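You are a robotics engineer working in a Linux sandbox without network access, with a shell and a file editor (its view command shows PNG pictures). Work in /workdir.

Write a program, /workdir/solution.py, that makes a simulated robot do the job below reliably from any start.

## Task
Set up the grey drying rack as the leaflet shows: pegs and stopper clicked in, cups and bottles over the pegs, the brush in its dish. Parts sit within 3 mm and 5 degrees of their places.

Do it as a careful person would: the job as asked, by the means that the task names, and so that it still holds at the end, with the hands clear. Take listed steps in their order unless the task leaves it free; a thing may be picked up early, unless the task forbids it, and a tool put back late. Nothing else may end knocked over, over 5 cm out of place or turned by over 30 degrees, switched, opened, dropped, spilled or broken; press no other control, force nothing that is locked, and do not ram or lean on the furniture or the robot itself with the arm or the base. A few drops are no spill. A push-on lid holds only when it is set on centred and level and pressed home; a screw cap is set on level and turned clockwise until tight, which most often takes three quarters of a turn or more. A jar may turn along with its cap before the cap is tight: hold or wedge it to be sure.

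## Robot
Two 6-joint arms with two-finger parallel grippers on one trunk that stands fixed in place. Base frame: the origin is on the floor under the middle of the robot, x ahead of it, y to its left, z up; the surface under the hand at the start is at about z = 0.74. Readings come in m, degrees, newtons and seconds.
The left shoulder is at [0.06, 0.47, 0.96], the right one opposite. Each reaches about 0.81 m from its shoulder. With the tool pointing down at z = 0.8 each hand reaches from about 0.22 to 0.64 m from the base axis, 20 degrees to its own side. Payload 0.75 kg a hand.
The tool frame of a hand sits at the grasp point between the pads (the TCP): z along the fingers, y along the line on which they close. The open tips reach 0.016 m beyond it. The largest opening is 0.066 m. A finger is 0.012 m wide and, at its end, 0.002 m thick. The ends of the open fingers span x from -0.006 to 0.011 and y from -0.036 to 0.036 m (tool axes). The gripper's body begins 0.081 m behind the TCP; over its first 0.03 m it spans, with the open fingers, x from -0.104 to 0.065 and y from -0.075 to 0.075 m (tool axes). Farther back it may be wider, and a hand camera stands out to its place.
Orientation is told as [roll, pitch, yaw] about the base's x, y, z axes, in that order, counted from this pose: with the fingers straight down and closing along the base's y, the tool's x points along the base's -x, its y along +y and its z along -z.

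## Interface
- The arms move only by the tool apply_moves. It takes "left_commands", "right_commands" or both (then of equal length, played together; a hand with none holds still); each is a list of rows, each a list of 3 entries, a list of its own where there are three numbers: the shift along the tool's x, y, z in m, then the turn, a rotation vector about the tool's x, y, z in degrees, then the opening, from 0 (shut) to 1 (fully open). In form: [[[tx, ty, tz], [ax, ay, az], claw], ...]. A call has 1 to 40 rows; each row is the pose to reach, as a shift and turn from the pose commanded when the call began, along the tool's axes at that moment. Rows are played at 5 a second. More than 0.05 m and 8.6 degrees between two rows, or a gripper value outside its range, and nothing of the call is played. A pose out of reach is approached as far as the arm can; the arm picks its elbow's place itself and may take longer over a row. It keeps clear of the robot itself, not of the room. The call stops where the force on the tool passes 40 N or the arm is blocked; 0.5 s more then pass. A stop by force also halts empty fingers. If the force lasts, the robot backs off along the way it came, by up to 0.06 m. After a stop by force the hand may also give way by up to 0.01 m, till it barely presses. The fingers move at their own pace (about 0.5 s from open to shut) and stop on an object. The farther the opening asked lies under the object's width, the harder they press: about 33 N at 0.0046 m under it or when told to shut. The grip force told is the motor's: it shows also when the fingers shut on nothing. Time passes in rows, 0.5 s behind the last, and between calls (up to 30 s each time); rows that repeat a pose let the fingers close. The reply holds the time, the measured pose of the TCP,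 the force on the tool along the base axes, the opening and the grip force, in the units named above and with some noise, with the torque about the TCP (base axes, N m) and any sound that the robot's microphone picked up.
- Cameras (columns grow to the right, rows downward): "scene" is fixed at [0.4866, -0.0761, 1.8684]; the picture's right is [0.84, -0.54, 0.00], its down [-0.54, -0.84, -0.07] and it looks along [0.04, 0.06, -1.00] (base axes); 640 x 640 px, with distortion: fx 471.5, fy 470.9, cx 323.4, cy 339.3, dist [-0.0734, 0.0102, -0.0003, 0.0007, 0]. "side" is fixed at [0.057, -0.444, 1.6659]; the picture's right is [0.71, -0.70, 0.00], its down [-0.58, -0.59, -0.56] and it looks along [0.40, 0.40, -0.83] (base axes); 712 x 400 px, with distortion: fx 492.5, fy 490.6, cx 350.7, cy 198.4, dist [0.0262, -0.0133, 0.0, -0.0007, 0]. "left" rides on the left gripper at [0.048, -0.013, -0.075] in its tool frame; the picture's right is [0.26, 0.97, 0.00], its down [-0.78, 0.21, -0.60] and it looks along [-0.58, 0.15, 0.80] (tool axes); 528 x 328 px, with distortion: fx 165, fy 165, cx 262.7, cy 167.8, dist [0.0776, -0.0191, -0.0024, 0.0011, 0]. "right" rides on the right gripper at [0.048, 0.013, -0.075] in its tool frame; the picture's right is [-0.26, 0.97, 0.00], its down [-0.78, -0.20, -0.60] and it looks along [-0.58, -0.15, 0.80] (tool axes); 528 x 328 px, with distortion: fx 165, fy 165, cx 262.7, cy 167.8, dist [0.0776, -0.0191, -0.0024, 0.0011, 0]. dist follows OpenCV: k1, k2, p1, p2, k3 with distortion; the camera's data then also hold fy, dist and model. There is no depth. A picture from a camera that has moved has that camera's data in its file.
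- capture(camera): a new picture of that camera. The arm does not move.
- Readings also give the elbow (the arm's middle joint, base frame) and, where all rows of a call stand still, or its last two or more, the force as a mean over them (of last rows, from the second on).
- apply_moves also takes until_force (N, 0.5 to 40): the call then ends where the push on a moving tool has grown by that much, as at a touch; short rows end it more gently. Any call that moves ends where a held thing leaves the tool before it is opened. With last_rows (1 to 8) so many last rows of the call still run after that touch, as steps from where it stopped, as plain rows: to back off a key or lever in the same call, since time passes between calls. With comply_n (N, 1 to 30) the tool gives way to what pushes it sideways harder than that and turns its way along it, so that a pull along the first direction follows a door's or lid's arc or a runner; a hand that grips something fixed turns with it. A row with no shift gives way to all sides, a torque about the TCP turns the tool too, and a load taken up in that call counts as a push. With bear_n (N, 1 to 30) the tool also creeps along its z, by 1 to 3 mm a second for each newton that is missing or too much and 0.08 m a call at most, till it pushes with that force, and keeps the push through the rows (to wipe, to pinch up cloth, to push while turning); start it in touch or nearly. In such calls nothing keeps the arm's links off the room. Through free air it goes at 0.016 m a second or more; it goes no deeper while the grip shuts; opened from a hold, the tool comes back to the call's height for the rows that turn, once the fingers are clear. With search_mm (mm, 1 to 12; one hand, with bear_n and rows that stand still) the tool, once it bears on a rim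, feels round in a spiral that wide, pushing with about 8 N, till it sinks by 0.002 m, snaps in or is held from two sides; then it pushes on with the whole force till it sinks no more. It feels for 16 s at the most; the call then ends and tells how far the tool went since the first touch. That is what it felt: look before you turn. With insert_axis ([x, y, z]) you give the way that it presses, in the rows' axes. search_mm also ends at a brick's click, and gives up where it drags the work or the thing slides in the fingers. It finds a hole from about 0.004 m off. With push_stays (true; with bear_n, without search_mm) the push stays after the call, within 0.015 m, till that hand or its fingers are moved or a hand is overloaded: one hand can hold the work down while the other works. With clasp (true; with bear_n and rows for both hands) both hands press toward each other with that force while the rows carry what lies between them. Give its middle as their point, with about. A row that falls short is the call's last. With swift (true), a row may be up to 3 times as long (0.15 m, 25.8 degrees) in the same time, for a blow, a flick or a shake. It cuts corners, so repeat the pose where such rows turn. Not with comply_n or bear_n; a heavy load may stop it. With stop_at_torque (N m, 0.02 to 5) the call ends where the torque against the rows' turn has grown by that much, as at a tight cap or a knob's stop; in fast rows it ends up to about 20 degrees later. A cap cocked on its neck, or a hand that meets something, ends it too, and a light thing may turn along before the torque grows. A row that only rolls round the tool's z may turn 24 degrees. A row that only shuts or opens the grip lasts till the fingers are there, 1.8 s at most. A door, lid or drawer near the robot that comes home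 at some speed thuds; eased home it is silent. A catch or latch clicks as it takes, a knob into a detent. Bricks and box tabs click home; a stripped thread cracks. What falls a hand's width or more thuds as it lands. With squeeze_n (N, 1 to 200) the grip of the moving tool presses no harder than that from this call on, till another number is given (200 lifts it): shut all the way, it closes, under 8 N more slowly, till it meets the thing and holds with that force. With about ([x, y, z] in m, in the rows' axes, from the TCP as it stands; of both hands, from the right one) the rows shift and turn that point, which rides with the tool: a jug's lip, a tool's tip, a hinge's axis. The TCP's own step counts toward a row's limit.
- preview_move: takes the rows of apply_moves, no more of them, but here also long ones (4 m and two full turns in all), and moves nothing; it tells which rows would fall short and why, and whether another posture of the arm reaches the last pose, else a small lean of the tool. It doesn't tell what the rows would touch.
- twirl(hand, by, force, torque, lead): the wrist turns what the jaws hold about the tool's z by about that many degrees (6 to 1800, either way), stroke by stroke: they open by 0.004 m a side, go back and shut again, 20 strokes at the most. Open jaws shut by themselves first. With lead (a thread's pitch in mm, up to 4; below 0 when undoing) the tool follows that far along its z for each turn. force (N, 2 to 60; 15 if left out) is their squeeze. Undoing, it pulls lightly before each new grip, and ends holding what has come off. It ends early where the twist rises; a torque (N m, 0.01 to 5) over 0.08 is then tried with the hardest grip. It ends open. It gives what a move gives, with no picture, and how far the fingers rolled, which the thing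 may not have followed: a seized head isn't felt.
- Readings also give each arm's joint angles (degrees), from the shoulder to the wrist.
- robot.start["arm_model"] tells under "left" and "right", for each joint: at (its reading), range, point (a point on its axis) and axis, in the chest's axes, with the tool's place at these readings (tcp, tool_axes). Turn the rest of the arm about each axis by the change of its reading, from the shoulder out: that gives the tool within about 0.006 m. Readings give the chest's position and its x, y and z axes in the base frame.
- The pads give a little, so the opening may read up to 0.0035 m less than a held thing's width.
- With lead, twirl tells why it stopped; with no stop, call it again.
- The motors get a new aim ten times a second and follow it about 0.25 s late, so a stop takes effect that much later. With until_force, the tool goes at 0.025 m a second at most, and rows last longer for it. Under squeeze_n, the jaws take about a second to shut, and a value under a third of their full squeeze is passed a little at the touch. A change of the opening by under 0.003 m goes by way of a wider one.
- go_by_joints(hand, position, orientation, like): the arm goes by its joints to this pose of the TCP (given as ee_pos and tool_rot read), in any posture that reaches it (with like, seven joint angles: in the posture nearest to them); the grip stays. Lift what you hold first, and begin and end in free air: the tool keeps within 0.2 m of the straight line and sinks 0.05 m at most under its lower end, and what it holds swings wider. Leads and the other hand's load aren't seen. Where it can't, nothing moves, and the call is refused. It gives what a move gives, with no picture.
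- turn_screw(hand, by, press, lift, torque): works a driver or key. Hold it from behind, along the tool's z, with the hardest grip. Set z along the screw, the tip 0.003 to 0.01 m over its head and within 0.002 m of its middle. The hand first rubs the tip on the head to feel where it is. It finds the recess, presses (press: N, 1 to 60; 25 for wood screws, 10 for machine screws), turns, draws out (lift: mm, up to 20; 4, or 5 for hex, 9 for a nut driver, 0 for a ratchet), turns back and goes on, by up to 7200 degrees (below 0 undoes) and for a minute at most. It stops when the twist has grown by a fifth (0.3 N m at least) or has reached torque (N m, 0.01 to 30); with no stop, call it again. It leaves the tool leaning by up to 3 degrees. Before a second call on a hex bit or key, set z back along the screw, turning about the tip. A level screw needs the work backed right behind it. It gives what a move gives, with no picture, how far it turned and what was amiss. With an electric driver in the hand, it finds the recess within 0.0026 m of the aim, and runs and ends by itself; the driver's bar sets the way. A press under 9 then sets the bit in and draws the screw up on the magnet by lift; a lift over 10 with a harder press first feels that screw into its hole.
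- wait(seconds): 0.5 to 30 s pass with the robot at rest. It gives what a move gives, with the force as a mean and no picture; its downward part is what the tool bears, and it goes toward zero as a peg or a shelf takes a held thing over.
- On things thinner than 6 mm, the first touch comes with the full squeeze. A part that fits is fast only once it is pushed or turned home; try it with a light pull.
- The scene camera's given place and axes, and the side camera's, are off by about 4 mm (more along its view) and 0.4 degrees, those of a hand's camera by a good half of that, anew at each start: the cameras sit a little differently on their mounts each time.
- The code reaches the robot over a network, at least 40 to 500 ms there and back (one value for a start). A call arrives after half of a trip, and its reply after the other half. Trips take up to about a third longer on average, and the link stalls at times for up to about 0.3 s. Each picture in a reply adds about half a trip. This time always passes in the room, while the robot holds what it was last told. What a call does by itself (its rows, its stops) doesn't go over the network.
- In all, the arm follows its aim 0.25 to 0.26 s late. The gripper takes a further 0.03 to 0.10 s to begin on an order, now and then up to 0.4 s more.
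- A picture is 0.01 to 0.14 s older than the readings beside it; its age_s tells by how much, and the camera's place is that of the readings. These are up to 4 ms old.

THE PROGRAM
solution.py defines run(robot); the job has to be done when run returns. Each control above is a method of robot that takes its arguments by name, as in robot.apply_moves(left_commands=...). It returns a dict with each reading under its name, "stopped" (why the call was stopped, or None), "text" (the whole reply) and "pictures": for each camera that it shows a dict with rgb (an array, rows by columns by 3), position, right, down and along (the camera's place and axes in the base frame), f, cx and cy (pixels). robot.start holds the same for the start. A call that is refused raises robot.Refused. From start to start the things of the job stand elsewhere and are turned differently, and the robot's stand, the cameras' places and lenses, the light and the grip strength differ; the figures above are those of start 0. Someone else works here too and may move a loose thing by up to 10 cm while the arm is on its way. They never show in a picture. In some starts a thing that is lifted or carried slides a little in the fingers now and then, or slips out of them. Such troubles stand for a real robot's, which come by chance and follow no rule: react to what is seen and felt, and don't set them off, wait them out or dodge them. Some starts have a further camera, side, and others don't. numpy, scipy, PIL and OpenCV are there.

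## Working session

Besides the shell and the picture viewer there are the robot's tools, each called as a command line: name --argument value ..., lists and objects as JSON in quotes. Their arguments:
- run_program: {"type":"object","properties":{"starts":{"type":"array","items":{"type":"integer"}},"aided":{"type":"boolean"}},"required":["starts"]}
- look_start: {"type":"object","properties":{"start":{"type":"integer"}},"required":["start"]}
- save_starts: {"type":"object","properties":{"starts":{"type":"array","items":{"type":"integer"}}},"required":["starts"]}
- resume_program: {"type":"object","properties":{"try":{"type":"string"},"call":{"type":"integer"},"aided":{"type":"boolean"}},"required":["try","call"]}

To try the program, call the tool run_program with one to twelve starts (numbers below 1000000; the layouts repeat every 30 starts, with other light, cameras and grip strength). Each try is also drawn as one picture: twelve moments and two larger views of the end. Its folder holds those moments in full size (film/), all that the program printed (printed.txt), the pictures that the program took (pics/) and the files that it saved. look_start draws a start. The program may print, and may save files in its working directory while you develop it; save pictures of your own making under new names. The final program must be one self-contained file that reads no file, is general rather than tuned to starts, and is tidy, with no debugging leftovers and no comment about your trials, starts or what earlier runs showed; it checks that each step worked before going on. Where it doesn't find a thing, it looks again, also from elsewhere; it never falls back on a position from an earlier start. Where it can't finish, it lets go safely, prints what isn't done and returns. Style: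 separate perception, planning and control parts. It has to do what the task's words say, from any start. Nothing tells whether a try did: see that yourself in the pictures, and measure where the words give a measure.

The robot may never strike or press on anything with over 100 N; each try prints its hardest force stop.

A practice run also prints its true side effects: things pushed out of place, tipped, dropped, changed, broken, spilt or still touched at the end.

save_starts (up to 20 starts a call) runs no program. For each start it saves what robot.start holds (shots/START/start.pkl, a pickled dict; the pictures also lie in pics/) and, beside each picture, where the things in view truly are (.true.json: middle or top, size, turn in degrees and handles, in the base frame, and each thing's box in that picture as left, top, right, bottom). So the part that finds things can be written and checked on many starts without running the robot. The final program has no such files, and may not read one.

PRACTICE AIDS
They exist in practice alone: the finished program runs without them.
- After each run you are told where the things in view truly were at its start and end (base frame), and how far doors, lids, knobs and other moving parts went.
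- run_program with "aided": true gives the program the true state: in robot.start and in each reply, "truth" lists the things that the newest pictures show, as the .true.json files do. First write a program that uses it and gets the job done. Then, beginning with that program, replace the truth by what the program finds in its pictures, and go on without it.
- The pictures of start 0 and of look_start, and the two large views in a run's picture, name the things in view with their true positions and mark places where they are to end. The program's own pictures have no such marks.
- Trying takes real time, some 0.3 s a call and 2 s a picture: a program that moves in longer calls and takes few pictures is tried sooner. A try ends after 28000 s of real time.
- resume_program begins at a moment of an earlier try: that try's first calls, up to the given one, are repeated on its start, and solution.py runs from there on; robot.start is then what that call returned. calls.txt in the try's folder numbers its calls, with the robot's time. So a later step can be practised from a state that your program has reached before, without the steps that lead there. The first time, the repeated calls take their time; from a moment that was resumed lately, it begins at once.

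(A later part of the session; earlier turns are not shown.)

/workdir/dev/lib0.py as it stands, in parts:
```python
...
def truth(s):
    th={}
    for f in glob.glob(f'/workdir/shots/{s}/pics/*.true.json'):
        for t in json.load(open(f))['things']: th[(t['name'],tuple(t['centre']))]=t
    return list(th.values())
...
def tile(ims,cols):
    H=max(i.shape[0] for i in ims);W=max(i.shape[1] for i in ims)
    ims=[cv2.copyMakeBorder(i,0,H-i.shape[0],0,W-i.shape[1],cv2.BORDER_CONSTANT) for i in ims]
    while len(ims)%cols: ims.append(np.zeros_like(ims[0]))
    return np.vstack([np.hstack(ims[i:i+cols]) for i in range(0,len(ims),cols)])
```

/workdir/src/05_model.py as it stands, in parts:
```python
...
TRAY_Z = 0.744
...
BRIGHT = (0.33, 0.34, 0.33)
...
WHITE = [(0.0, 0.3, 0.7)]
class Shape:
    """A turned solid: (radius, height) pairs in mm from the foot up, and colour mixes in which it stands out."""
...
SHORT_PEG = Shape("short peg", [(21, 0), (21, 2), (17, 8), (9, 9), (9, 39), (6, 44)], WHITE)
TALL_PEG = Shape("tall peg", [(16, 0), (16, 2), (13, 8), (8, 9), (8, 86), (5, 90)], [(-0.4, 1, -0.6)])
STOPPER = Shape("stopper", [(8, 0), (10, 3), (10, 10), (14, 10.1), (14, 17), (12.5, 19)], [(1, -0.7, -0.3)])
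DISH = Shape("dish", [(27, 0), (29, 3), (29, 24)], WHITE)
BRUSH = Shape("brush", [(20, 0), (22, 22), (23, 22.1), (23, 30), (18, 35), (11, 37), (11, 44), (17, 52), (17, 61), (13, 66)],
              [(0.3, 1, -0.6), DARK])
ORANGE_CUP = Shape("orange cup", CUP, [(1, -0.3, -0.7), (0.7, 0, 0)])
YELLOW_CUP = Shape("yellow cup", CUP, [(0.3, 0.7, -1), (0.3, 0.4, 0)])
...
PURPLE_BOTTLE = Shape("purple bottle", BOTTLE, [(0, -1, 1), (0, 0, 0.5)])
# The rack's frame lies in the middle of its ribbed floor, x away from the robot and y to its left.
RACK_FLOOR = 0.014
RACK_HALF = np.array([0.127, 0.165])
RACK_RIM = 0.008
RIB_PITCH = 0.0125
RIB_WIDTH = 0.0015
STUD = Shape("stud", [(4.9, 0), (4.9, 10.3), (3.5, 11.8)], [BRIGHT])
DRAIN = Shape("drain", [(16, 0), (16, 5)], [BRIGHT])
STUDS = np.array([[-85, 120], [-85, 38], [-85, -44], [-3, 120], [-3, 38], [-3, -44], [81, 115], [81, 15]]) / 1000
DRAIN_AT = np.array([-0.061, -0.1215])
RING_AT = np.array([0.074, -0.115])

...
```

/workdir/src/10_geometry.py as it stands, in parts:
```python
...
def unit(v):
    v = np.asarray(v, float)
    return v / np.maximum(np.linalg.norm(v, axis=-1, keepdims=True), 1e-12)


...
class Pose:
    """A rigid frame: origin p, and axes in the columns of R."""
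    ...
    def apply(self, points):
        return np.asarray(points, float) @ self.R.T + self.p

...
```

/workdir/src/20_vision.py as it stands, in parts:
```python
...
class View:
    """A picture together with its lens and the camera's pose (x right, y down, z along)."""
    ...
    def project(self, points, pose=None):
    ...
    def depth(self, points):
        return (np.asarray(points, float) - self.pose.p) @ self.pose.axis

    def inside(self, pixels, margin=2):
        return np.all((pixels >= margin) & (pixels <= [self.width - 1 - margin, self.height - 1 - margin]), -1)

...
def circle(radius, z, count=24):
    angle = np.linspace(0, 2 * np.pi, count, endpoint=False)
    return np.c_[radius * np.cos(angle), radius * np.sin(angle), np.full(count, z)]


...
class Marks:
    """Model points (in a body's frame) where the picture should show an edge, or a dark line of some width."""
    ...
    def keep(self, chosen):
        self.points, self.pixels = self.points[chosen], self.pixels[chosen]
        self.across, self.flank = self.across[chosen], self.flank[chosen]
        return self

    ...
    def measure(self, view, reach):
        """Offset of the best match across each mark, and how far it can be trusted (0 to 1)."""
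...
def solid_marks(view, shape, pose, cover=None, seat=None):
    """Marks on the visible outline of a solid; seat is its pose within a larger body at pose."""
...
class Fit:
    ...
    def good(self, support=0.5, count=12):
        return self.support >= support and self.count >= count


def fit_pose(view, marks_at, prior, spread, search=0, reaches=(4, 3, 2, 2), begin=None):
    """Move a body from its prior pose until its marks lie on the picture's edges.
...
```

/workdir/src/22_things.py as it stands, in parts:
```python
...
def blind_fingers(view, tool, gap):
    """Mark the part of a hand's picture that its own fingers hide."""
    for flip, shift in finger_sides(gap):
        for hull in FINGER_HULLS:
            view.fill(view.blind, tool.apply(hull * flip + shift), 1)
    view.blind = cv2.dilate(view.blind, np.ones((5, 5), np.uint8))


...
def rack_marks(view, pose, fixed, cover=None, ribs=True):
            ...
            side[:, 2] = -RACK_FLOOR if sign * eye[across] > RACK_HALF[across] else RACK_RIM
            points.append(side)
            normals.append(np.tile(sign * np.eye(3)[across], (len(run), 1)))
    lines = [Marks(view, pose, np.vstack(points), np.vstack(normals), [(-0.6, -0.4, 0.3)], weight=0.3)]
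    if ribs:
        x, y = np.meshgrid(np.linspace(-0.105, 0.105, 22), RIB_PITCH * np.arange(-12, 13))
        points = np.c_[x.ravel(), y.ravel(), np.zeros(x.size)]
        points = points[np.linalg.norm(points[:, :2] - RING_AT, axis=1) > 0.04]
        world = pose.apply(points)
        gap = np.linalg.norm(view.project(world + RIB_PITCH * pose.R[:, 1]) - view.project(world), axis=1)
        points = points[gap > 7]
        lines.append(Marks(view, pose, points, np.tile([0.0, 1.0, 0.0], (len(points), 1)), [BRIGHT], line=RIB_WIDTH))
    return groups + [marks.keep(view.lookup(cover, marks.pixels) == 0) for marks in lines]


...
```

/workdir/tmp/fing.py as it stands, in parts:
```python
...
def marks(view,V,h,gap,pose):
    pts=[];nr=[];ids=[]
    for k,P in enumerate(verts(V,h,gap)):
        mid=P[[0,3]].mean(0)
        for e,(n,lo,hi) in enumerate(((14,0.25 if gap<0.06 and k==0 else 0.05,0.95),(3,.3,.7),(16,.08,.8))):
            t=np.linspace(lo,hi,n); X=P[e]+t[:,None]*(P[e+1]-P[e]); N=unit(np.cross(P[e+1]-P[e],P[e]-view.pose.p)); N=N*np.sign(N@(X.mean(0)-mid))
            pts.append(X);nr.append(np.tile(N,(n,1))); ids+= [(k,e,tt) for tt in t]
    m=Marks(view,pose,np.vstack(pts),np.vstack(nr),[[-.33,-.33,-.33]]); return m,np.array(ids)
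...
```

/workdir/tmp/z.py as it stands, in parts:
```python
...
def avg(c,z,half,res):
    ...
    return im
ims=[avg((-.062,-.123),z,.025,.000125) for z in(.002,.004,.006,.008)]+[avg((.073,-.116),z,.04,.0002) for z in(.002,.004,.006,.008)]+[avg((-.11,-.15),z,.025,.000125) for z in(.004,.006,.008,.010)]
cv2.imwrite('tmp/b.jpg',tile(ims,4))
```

View /workdir/tmp/b.jpg

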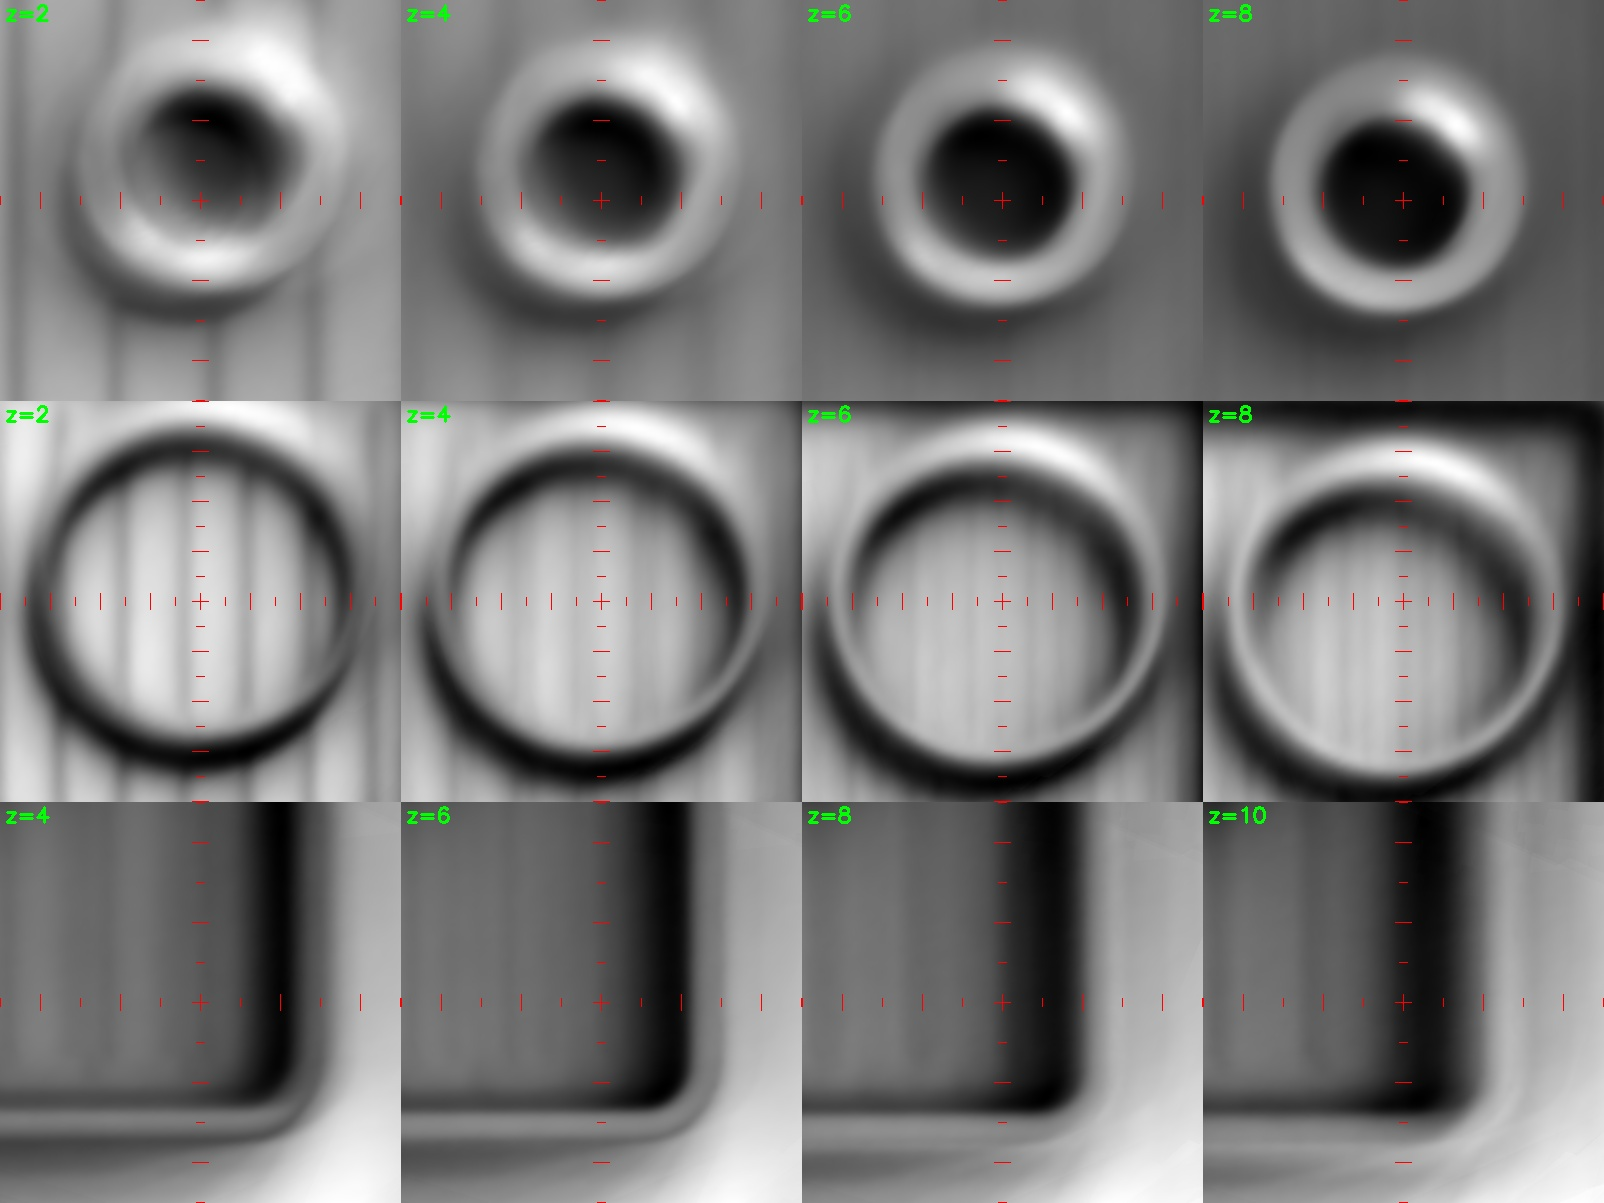

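```bash
cd /workdir; python - <<'E'
s=open('tmp/z.py').read()
s=s[:s.index('ims=[avg')]+'''
def circ(im,rs,res):
    n=im.shape[0]//2
    for r in rs:
        for a in range(0,360,12): cv2.ellipse(im,(n*16,n*16),(int(r/res*16),)*2,0,a,a+3,(0,255,0),1,shift=4)
    return im
ims=[circ(avg((-.060,-.122),z,.025,.000125),(.0095,.016),.000125) for z in(.007,.008,.009,.010)]+[circ(avg((.073,-.115),z,.04,.0002),(.030,.033),.0002) for z in(.004,.005,.006,.007)]
cv2.imwrite('tmp/b.jpg',tile(ims,4))
'''
open('tmp/z.py','w').write(s)
E
python tmp/z.py
```

```text
(no output)
```

View /workdir/tmp/b.jpg

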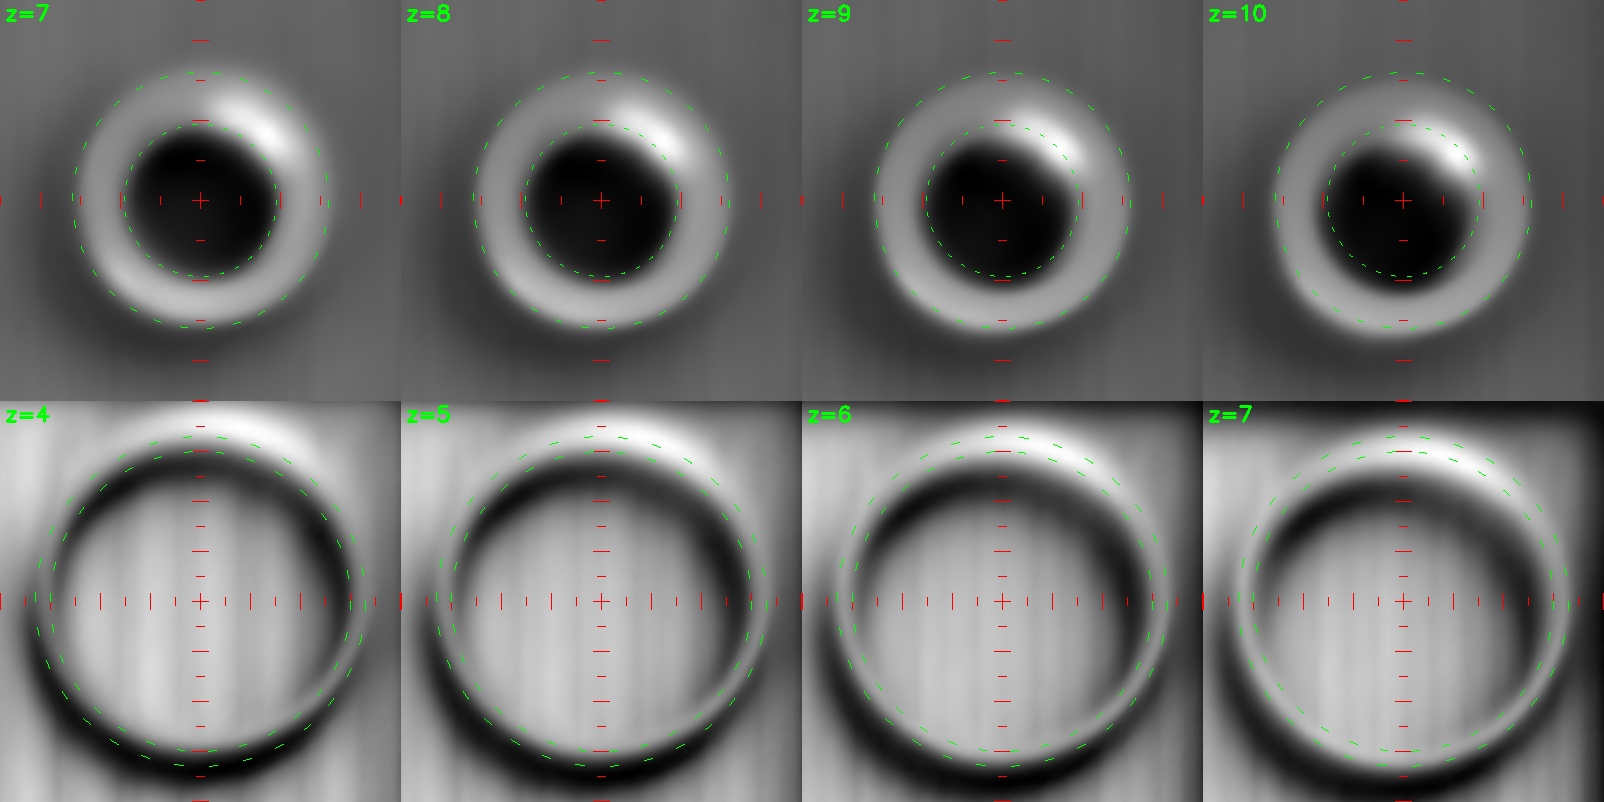

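```bash
cd /workdir; python - <<'E'
s=open('src/05_model.py').read()
s=s.replace("RACK_FLOOR = 0.014","RACK_FLOOR = 0.0135").replace("RACK_RIM = 0.008","RACK_RIM = 0.005").replace("RIB_PITCH = 0.0125\n","RIB_PITCH = 0.01256\n")
s=s.replace("[(16, 0), (16, 5)]","[(16, 0), (16, 8)]").replace("[-0.061, -0.1215]","[-0.060, -0.122]").replace("[0.074, -0.115]","[0.073, -0.115]")
open('src/05_model.py','w').write(s)
s=open('src/22_things.py').read()
s=s.replace('''        world = pose.apply(points)
        gap = np.linalg.norm(view.project(world + RIB_PITCH * pose.R[:, 1]) - view.project(world), axis=1)
        points = points[gap > 7]
        lines.append(Marks(view, pose, points, np.tile([0.0, 1.0, 0.0], (len(points), 1)), [BRIGHT], line=RIB_WIDTH))
''','''        marks = Marks(view, pose, points, np.tile([0.0, 1.0, 0.0], (len(points), 1)), [BRIGHT], line=RIB_WIDTH)
        beside = view.project(pose.apply(marks.points + [0, RIB_PITCH, 0])) - marks.pixels
        lines.append(marks.keep(np.sum(beside * marks.across, 1) > 6))
''')
open('src/22_things.py','w').write(s)
E
python tmp/cal2.py | cut -c1-150
cat > tmp/prof.py <<'E'
exec(open('dev/lib0.py').read())
import sys
D=[d for d in pickle.load(open('tmp/cal2.pkl','rb')) if d[0]=='006']
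def crop(v,shape,pose,groups,size=300):
    px=v.project(pose.apply(np.vstack([circle(r,z) for r,z in shape.profile]))); c=(px.min(0)+px.max(0))/2; h=(px.max(0)-px.min(0)).max()/2*1.25+3
    sc=size/2/h; A=np.array([[-sc,0,size/2+sc*c[0]],[0,-sc,size/2+sc*c[1]]])
    im=cv2.warpAffine((255*np.clip(v.rgb/255,0,1)**.75).astype(np.uint8)[...,::-1].copy(),A,(size,size),flags=cv2.INTER_CUBIC)
    for m in groups:
        if not len(m): continue
        o,t=m.measure(v,2)
        for p,oo,tt in zip(m.pixels,o,t): cv2.circle(im,tuple(np.rint(A@np.r_[p,1]).astype(int)),1,(0,200,0) if abs(oo)<.7 and tt>.15 else (0,0,255),-1)
    return im
def places(s,kind):
    T=truth(s); g=lambda n:[np.array(t['centre'][:2]) for t in T if n in t['name']]
    if kind in('stopper','green'):
        a,b=g('dish')[0],g('brush')[0]; e=unit(b-a); f=np.array([e[1],-e[0]])
        return [a+e*0.075] if kind=='stopper' else [a+e*k+f*0.075 for k in(.05,.125)]
    return g(kind)
def fitprof(shape,kind,names,its=5,free=None,minpx=25,search=10,n=8):
    V=[]
    for d in D:
        if d[3] not in names: continue
        v=View(d[4],Pose(*d[5])); blind_fingers(v,Pose(*d[6]),d[7])
        for xy in places(d[1],kind):
            P=Pose([*xy,TRAY_Z]); c=P.p+[0,0,shape.height/2]
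            if v.depth(c)<.04 or not v.inside(v.project(c),15) or max(shape.height,2*shape.radius)/v.depth(c)*165<minpx: continue
            f=fit_pose(v,lambda P:[solid_marks(v,shape,P)],P,[.008,.008,.0007,1e-4,1e-4,1e-4],search=search)
            if f.good(.3,12): V.append([v,f.pose,P,f.support])
    p0=shape.profile.copy()
    for it in range(its):
        k=p0.size; N=np.eye(k)/.002**2; b=N@(p0-shape.profile).ravel(); N[1,1]=1e12
        for W in V:
            v,pose,P,_=W; f=fit_pose(v,lambda P:[solid_marks(v,shape,P)],P,[.008,.008,.0007,1e-4,1e-4,1e-4],begin=pose,reaches=(3,2)); W[1]=pose=f.pose; W[3]=f.support
            m=solid_marks(v,shape,pose)
            if len(m)<10 or f.support<.35: continue
            o,t=m.measure(v,3); r=np.hypot(*m.points[:,:2].T); rz=np.c_[r,m.points[:,2]]
            a,bb=shape.profile[:-1],shape.profile[1:]; u=np.clip(np.einsum('nsk,sk->ns',rz[:,None]-a,bb-a)/np.sum((bb-a)**2,1),0,1); seg=np.linalg.norm(rz[:,None]-a-u[...,None]*(bb-a),axis=2).argmin(1); u=u[np.arange(len(m)),seg]
            pr=lambda P:np.sum(v.project(pose.apply(P))*m.across,1); q0=pr(m.points)
            dr=(pr(m.points+1e-5*np.c_[m.points[:,:2]/r[:,None],0*r])-q0)/1e-5; dd=[(pr(m.points+1e-5*e)-q0)/1e-5 for e in np.eye(3)]
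            J=np.zeros((len(m),k+3)); i=np.arange(len(m))
            J[i,2*seg]+=dr*(1-u);J[i,2*seg+2]+=dr*u;J[i,2*seg+1]+=dd[2]*(1-u);J[i,2*seg+3]+=dd[2]*u;J[:,k:]=np.array(dd).T
            w=t/(1+(o/1.0)**2)**2; H=J.T@(w[:,None]*J);g=J.T@(w*o); g[k+2]+=(TRAY_Z-pose.p[2])/.0007**2; g[k:k+2]+=(P.p-pose.p)[:2]/(.002 if kind not in('stopper','green') else .02)**2
            K=H[:k,k:]@np.linalg.inv(H[k:,k:]+np.diag(1/np.array([*[.002 if kind not in('stopper','green') else .02]*2,.0007])**2)); N+=H[:k,:k]-K@H[k:,:k]; b+=g[:k]-K@g[k:]
        shape.profile=shape.profile+np.linalg.solve(N,b).reshape(-1,2); shape.radius,shape.height=shape.profile.max(0)
    print(shape.name,len(V),[tuple(map(float,x)) for x in (shape.profile*1000).round(1)],'sup',np.percentile([W[3] for W in V],[10,50,90]),'off',np.mean([W[1].p-W[2].p for W in V],0)*1e3,np.std([W[1].p-W[2].p for W in V],0)*1e3)
    V.sort(key=lambda W:-len(solid_marks(W[0],shape,W[1]))*W[3])
    return [crop(v,shape,p,[solid_marks(v,shape,p)]) for v,p,_,_ in V[:n]]
if __name__=='__main__':
    A=('tray','peg','green','brush','dish','stopper'); B=('tray','cup','bottle')
    ims=[]
    for sh,k,nm,mp in((SHORT_PEG,'peg',A,35),(TALL_PEG,'green',A,35),(STOPPER,'stopper',A,20),(DISH,'dish',A,35),(BRUSH,'pot brush',A,35),(ORANGE_CUP,'orange',B,35),(PURPLE_BOTTLE,'purple',B,35)):
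        r=fitprof(sh,k,nm,n=6,minpx=mp); ims+=r+[np.zeros((300,300,3),np.uint8)]*(6-len(r))
    cv2.imwrite('tmp/a.jpg',tile(ims,6))
E
python tmp/prof.py
```

```text
006 2 left 8 sup 0.78 n 399 t 0.08 res [0.39 0.24 0.37 0.08 0.07 0.06] mean [ 0.01 -0.01  0.04] val [ 0.23  0.51 -0.72  1.55 -2.6  -0.69] [-0.18 -0.26
006 2 right 8 sup 0.85 n 345 t 0.07 res [0.22 0.2  0.27 0.02 0.04 0.03] mean [-0.01  0.01  0.04] val [-0.55  0.26 -0.33  1.22  0.55  1.57] [-0.25 -0.1
006 8 left 8 sup 0.78 n 412 t 0.08 res [0.42 0.37 0.44 0.28 0.07 0.06] mean [0.03 0.13 0.08] val [-0.33  0.2   0.22  2.72  0.62  0.93] [-0.5   0.14  0
006 8 right 7 sup 0.80 n 353 t 0.08 res [0.12 0.18 0.52 0.1  0.06 0.02] mean [ 0.06  0.01 -0.05] val [ 0.36  0.21  0.09 -2.95  0.3   2.33] [ 0.06  0.0
004 0 left 37 sup 0.92 n 414 t 0.12 res [0.18 0.16 0.29 0.07 0.07 0.05] mean [0.02 0.   0.04] val [-0.61  0.34 -0.24  1.89 -0.78  1.85] [-0.33  0.4  -
no aim
004 0 right 36 sup 0.83 n 369 t 0.12 res [0.25 0.23 0.32 0.06 0.1  0.05] mean [-0.   -0.02 -0.05] val [-0.18  0.37 -0.61  0.94  0.76  2.02] [-0.32  0.
004 1 left 37 sup 0.94 n 380 t 0.13 res [0.21 0.23 0.27 0.05 0.05 0.03] mean [ 0.03 -0.01 -0.01] val [-0.06  0.17 -0.15 -1.23  0.3  -0.29] [-0.15  0.5
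004 1 right 37 sup 0.86 n 340 t 0.13 res [0.21 0.18 0.26 0.06 0.08 0.06] mean [ 0.02 -0.04 -0.07] val [ 1.41  0.46 -0.4  -3.38 -1.52 -0.71] [-0.24  0.
004 2 left 37 sup 0.84 n 355 t 0.13 res [0.37 0.21 0.37 0.05 0.07 0.04] mean [ 0.02 -0.02 -0.02] val [-0.13  0.4  -0.85  1.56 -2.58 -1.13] [-0.26  0.3
no aim
004 2 right 36 sup 0.84 n 398 t 0.13 res [0.22 0.17 0.34 0.06 0.14 0.04] mean [-0.   -0.01  0.07] val [-0.64  0.39 -0.69  1.19  0.54  1.5 ] [-0.25  0.
short peg 29 [(20.6, 0.0), (20.9, 0.6), (17.0, 7.8), (9.3, 9.0), (8.1, 39.8), (5.3, 43.7)] sup [0.85 0.98 1.  ] off [2.43 0.86 0.06] [0.78 0.63 0.22]Traceback (most recent call last):
  File "/workdir/tmp/prof.py", line 52, in <module>
    r=fitprof(sh,k,nm,n=6,minpx=mp); ims+=r+[np.zeros((300,300,3),np.uint8)]*(6-len(r))
  File "/workdir/tmp/prof.py", line 45, in fitprof
    print(shape.name,len(V),[tuple(map(float,x)) for x in (shape.profile*1000).round(1)],'sup',np.percentile([W[3] for W in V],[10,50,90]),'off',np.mean([W[1].p-W[2].p for W in V],0)*1e3,np.std([W[1].p-W[2].p for W in V],0)*1e3)
                                                                                               ~~~~~~~~~~~~~^^^^^^^^^^^^^^^^^^^^^^^^^^^^^^
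    return _quantile_unchecked(
        a, q, axis, out, overwrite_input, method, keepdims, weights)
    return _ureduce(a,
                    func=_quantile_ureduce_func,
    ...<5 lines>...
                    overwrite_input=overwrite_input,
                    method=method)
    r = func(a, **kwargs)
    result = _quantile(arr,
                       quantiles=q,
    ...<2 lines>...
                       out=out,
                       weights=wgt)
    slices_having_nans = np.isnan(arr[-1, ...])
                                  ~~~^^^^^^^^^
IndexError: index -1 is out of bounds for axis 0 with size 0
```

View /workdir/tmp/a.jpg

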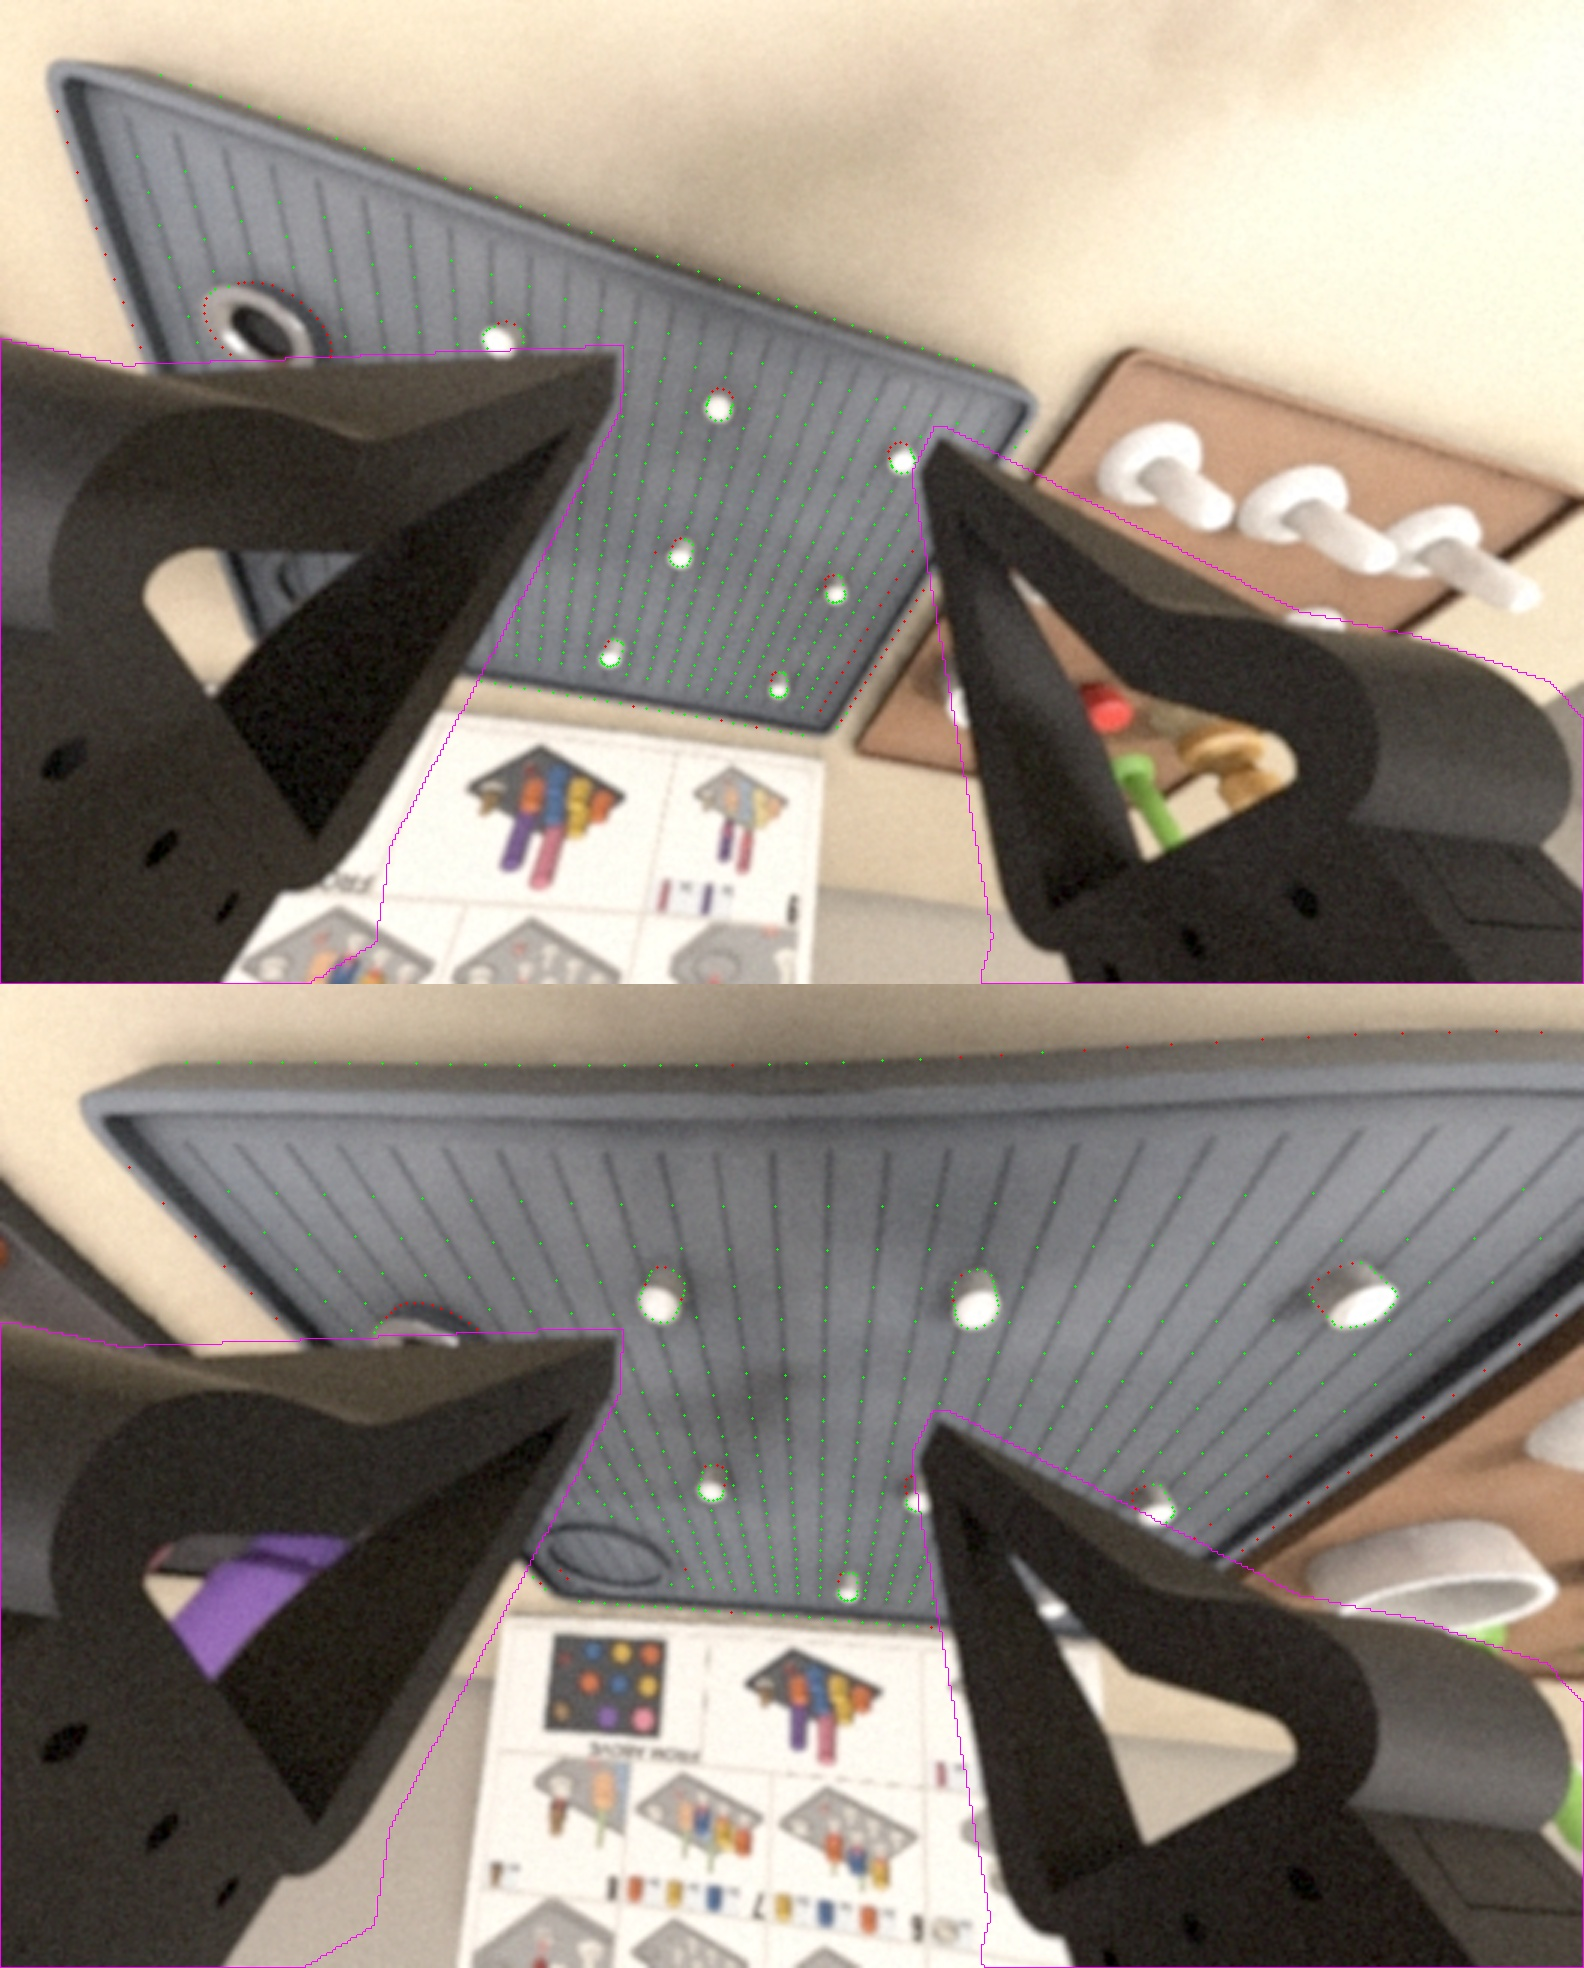

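```bash
cd /workdir; sed -i 's/f\*0.075 for k in(.05,.125)/f*0.063 for k in(.06,.13)/; s/search=10,n=8/search=14,n=8/' tmp/prof.py; python tmp/prof.py 2>&1 | tail -12 | cut -c1-330
```

```text
    r = func(a, **kwargs)
    result = _quantile(arr,
                       quantiles=q,
    ...<2 lines>...
                       out=out,
                       weights=wgt)
    slices_having_nans = np.isnan(arr[-1, ...])
                                  ~~~^^^^^^^^^
IndexError: index -1 is out of bounds for axis 0 with size 0
```

```bash
cd /workdir; cat > tmp/z.py <<'E'
exec(open('tmp/prof.py').read().split("if __name__")[0])
ims=[]
for d in D:
    if d[3]!='green': continue
    v=View(d[4],Pose(*d[5])); blind_fingers(v,Pose(*d[6]),d[7])
    for xy in places(d[1],'green'):
        P=Pose([*xy,TRAY_Z]); f=fit_pose(v,lambda P:[solid_marks(v,TALL_PEG,P)],P,[.008,.008,.0007,1e-4,1e-4,1e-4],search=14); print(xy,f.pose.p,f.support,f.count)
        ims.append(crop(v,TALL_PEG,P,[solid_marks(v,TALL_PEG,P)],250))
cv2.imwrite('tmp/a.jpg',tile(ims,6))
E
python tmp/z.py
```

```text
[0.59 0.26] [0.59 0.26 0.74] 0.0 0
[0.59 0.26] [0.59 0.26 0.74] 0.0 0
[0.59 0.26] [0.59 0.26 0.74] 0.0 0
[0.59 0.26] [0.59 0.26 0.74] 0.0 0
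[0.59 0.26] [0.59 0.26 0.74] 0.0 0
[0.59 0.26] [0.59 0.26 0.74] 0.0 0
[0.59 0.26] [0.59 0.26 0.74] 0.0 0
[0.59 0.26] [0.59 0.26 0.74] 0.0 0
[0.59 0.26] [0.59 0.26 0.74] 0.0 0
[0.59 0.26] [0.59 0.26 0.74] 0.0 0
[0.59 0.26] [0.59 0.26 0.74] 0.0 0
[0.59 0.26] [0.59 0.26 0.74] 0.0 0
```

View /workdir/tmp/a.jpg

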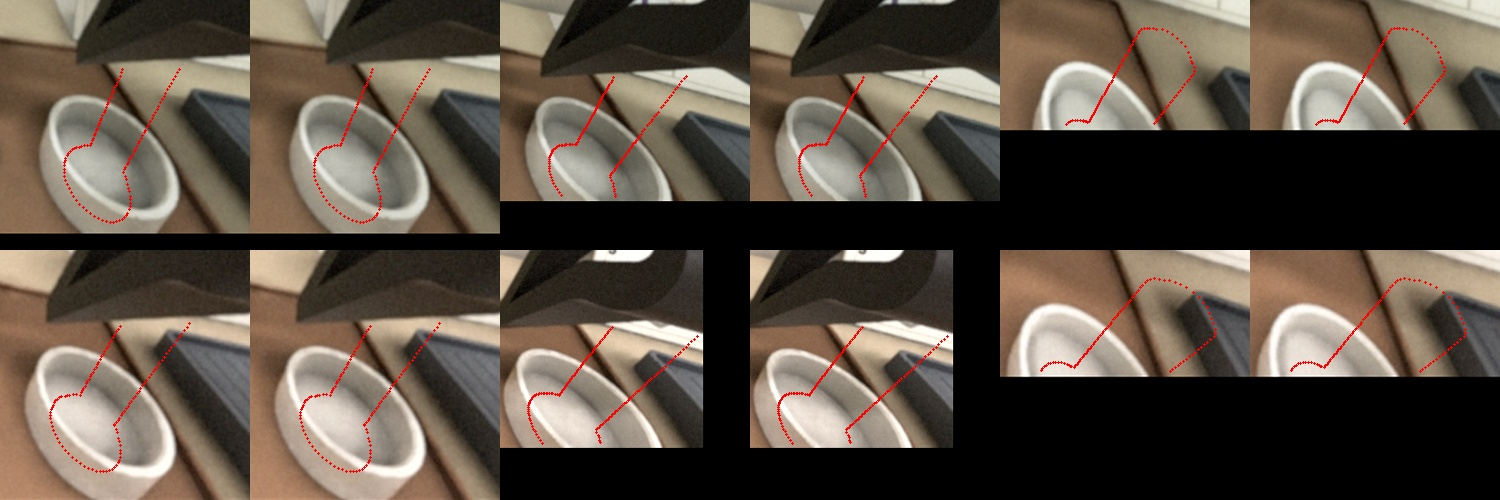

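```bash
cd /workdir; sed -i "s/g('brush')\[0\]/g('pot brush')[0]/" tmp/prof.py; python tmp/prof.py 2>&1 | tail -8 | cut -c1-330
```

```text
short peg 29 [(20.6, 0.0), (20.9, 0.6), (17.0, 7.8), (9.3, 9.0), (8.1, 39.8), (5.3, 43.7)] sup [0.85 0.97 1.  ] off [2.43 0.86 0.06] [0.78 0.63 0.22]
tall peg 36 [(16.5, 0.0), (16.4, 1.3), (12.8, 8.0), (8.7, 9.0), (7.4, 89.9), (5.3, 94.1)] sup [0.52 0.95 1.  ] off [ 7.38 15.62  0.17] [2.65 3.5  0.14]
stopper 15 [(6.6, 0.0), (12.4, 6.1), (10.0, 10.0), (12.5, 6.3), (13.1, 17.6), (11.3, 20.2)] sup [0.92 0.97 1.  ] off [ 2.16 -1.82  0.05] [1.08 0.36 0.21]
dish 16 [(25.9, 0.0), (28.8, 2.6), (28.6, 25.0)] sup [0.94 0.98 1.  ] off [1.37 1.11 0.02] [1.22 0.63 0.5 ]
brush 22 [(20.5, 0.0), (21.7, 22.0), (21.7, 19.7), (22.1, 31.6), (19.3, 34.5), (10.6, 36.8), (11.2, 43.6), (16.0, 50.4), (16.0, 61.7), (12.0, 66.0)] sup [0.51 0.61 0.79] off [ 1.32 -0.94 -0.06] [1.4  0.96 0.29]
orange cup 16 [(27.6, -0.0), (24.6, 53.2), (22.3, 55.9)] sup [0.98 1.   1.  ] off [-3.45  0.44 -0.09] [0.98 0.45 0.11]
purple bottle 14 [(23.9, -0.0), (24.2, 19.6), (28.3, 26.7), (28.0, 136.9), (25.1, 140.3)] sup [0.83 0.93 0.99] off [-2.58 -0.76 -0.35] [1.39 0.68 0.53]
```

View /workdir/tmp/a.jpg

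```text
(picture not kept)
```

```bash
cd /workdir; python - <<'E'
s=open('src/05_model.py').read()
a=s.index("CUP = [");b=s.index("ORANGE_CUP =")
s=s[:a]+'''CUP = [(28, 0), (25, 54), (22.5, 57)]
BOTTLE = [(24, 0), (24, 19.5), (28.5, 27), (28.3, 138), (25.3, 141)]
SHORT_PEG = Shape("short peg", [(21, 0), (21, 1), (17, 8), (9.3, 9), (8.2, 40), (5.3, 44)], WHITE)
TALL_PEG = Shape("tall peg", [(16.5, 0), (16.5, 1), (12.8, 8), (8.7, 9), (7.4, 90), (5.2, 94.3)], [(-0.4, 1, -0.6)])
STOPPER = Shape("stopper", [(7.5, 0), (9, 1.5), (9, 6.9), (12.8, 7), (13, 17.7), (11.3, 20)], [(1, -0.7, -0.3)])
DISH = Shape("dish", [(26, 0), (28.8, 2.6), (28.8, 24.5)], WHITE)
BRUSH = Shape("brush", [(20.5, 0), (20, 21.9), (22.5, 22), (22.5, 31), (19.3, 34.5), (10.6, 37), (11, 44), (16, 50.5),
                        (16, 62), (12, 66)], [(0.6, 0.4, -1), (0.3, 0.5, -0.3)])
'''+s[b:]
open('src/05_model.py','w').write(s)
E
cat dev/e2.py; cat dev/e3.py; python - <<'E'
import pickle
r=pickle.load(open('/workdir/runs/004_start1/rec.pkl','rb')); print(len(r)); print(r[5])
E
```

```text
def run(robot):
    d=Dev(robot); rng=np.random.default_rng(1); rec=[]
    def mv(h,p,R,tag,**kw):
        rep=d.move(h,p,R=R,quiet=True,**kw)
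        rec.append((h,tag,np.array(p),R,{k:v for k,v in rep.items() if k not in('pictures','truth')}))
        if rep['stopped'] or 'short' in rep['text']: print(tag,rep['text'])
    d.joints('right',[0.25,-0.42,1.0],[0,0,0]); d.joints('left',[0.25,0.42,1.0],[0,0,0])
    d.cap('scene')
    for h,sg in(('left',1),('right',-1)):
        n=0
        mv(h,[0.35,0.2*sg,0.95],tool(0,0),'go')
        while n<22:
            p=np.array([rng.uniform(0.33,0.52),sg*rng.uniform(-0.08,0.15),rng.uniform(0.83,0.90)])
            R=tool(radial(h,p)*rng.uniform(0.3,1.0),rng.uniform(0,35))
            if wristd(h,p,R)>0.585: continue
            n+=1
            mv(h,p,R,'big',hold=2); d.cap(h,len(rec)-1)
            if n%4==0:
                for k in range(6):
                    p=p+rng.normal(0,0.003,3); mv(h,p,R,'small',hold=1)
                    if k%2: d.cap(h,len(rec)-1)
        p=np.array([0.42,0.12*sg,0.86]);R=tool(radial(h,p),20)
        mv(h,p,R,'big',hold=2)
        u=np.array([R[0,2],R[1,2],0]);u/=np.linalg.norm(u)
        for ax in (np.array([0,0,1.]),u,np.cross([0,0,1],u)):
            for k in (2,4,6,8,10,12,10,8,6,4,2,0,-2,-4,-6,-8,-10,0):
                mv(h,p+ax*k*0.001,R,'hyst')
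        mv(h,[0.35,0.2*sg,0.95],tool(0,0),'go')
        mv(h,[0.25,0.42*sg,1.0],tool(0,0),'go')
    pickle.dump(rec,open('rec.pkl','wb')); d.save()
def run(robot):
    np.set_printoptions(precision=2,suppress=True,linewidth=200)
    d=Dev(robot); h='left'; K=Kin(robot.start,h); st={'q':K.q0}
    out=open('out.txt','w')
    def note(tag,rep):
        qr=np.radians(rep[h+'_joint angles'])[K.idx]
        qm=K.ik(np.array(rep[h+'_ee_pos']),rpy2R(rep[h+'_tool_rot']),qr); qc=K.ik(d.p[h],d.R[h],qr)
        print('%5.1f %-6s'%(rep['clock'],tag),'dq',np.degrees(qm-st['q']),'e',np.degrees(qc-qm),'dp',(np.array(rep[h+'_ee_pos'])-d.p[h])*1000,'F',rep[h+'_wrist_force'],file=out); st['q']=qm
    def mv(p,R,tag,**kw): note(tag,d.move(h,p,R=R,quiet=True,**kw))
    d.joints('right',[0.25,-0.42,1.0],[0,0,0]); d.joints('left',[0.3,0.2,1.0],[0,0,0])
    p=np.array([0.40,0.05,0.84]);R=tool(radial(h,p),20)
    mv(p,R,'down')
    for i in range(3): note('wait',robot.wait(seconds=1))
    for i in range(3): mv(p,R,'zero')
    p=p+[0,0,0.06]; mv(p,R,'up')
    for i in range(3): note('wait',robot.wait(seconds=1))
    for i in range(3): mv(p,R,'zero')
    mv(p,R,'zero10',hold=10)
    q=K.ik(p,R,st['q'])
    for j in (0,1,2,4):
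        for k in (0.5,1,1.5,2,2.5,3,3.5,3,2.5,2,1.5,1,0.5,0):
            qq=q.copy(); qq[j]+=np.radians(k)*(0.4 if j==0 else 1); pp,RR=K.fk(qq); mv(pp,RR,'j%d %.1f'%(j,k))
    out.close()
220
('left', 'small', array([ 0.46690225, -0.0160303 ,  0.8626968 ]), array([[-0.54636631,  0.75440802,  0.36380269],
       [ 0.62793951,  0.65640578, -0.41811891],
       [-0.55423445,  0.        , -0.8323606 ]]), {'stopped': None, 'text': "clock: 18.1\nleft_ee_pos: [0.464, -0.0102, 0.8371]\nleft_tool_rot: [0.3, -30.9, -49.3]\nleft_wrist_force: [14.2, -14.9, -5.1]\nleft_ft_torque: [0.14, 0.22, -0.01]\nleft_finger_gap: 0.0661\nleft_grip_force: 0.1\nleft_joint angles: [50.2, 44.3, 0.0, 70.2, -1.4, 34.6, 1.9]\nleft_elbow: [0.2212, 0.276, 1.1331]\nright_ee_pos: [0.2487, -0.4198, 0.9967]\nright_tool_rot: [-0.3, 0.9, 0.1]\nright_wrist_force: [3.4, 1.4, 1.4]\nright_ft_torque: [-0.02, 0.13, 0.03]\nright_finger_gap: 0.0661\nright_grip_force: 0.2\nright_joint angles: [14.9, -29.6, 0.0, 130.0, 0.0, 80.7, 14.7]\nright_elbow: [-0.033, -0.4949, 1.25]\nleft joints allow a turn about the tool's z of: [170.0, -170.0]\nchest position: [0.0001, 0.0001, 0.9599]\nchest axes: [[1.0, 0.0, 0.0], [0.0, 1.0, 0.0], [0.0, 0.0, 1.0]]", 'clock': 18.1, 'left_ee_pos': [0.464, -0.0102, 0.8371], 'left_tool_rot': [0.3, -30.9, -49.3], 'left_wrist_force': [14.2, -14.9, -5.1], 'left_ft_torque': [0.14, 0.22, -0.01], 'left_finger_gap': 0.0661, 'left_grip_force': 0.1, 'left_joint angles': [50.2, 44.3, 0.0, 70.2, -1.4, 34.6, 1.9], 'left_elbow': [0.2212, 0.276, 1.1331], 'right_ee_pos': [0.2487, -0.4198, 0.9967], 'right_tool_rot': [-0.3, 0.9, 0.1], 'right_wrist_force': [3.4, 1.4, 1.4], 'right_ft_torque': [-0.02, 0.13, 0.03], 'right_finger_gap': 0.0661, 'right_grip_force': 0.2, 'right_joint angles': [14.9, -29.6, 0.0, 130.0, 0.0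, 80.7, 14.7], 'right_elbow': [-0.033, -0.4949, 1.25], "left joints allow a turn about the tool's z of": [170.0, -170.0], 'chest position': [0.0001, 0.0001, 0.9599], 'chest axes': [[1.0, 0.0, 0.0], [0.0, 1.0, 0.0], [0.0, 0.0, 1.0]]})
```

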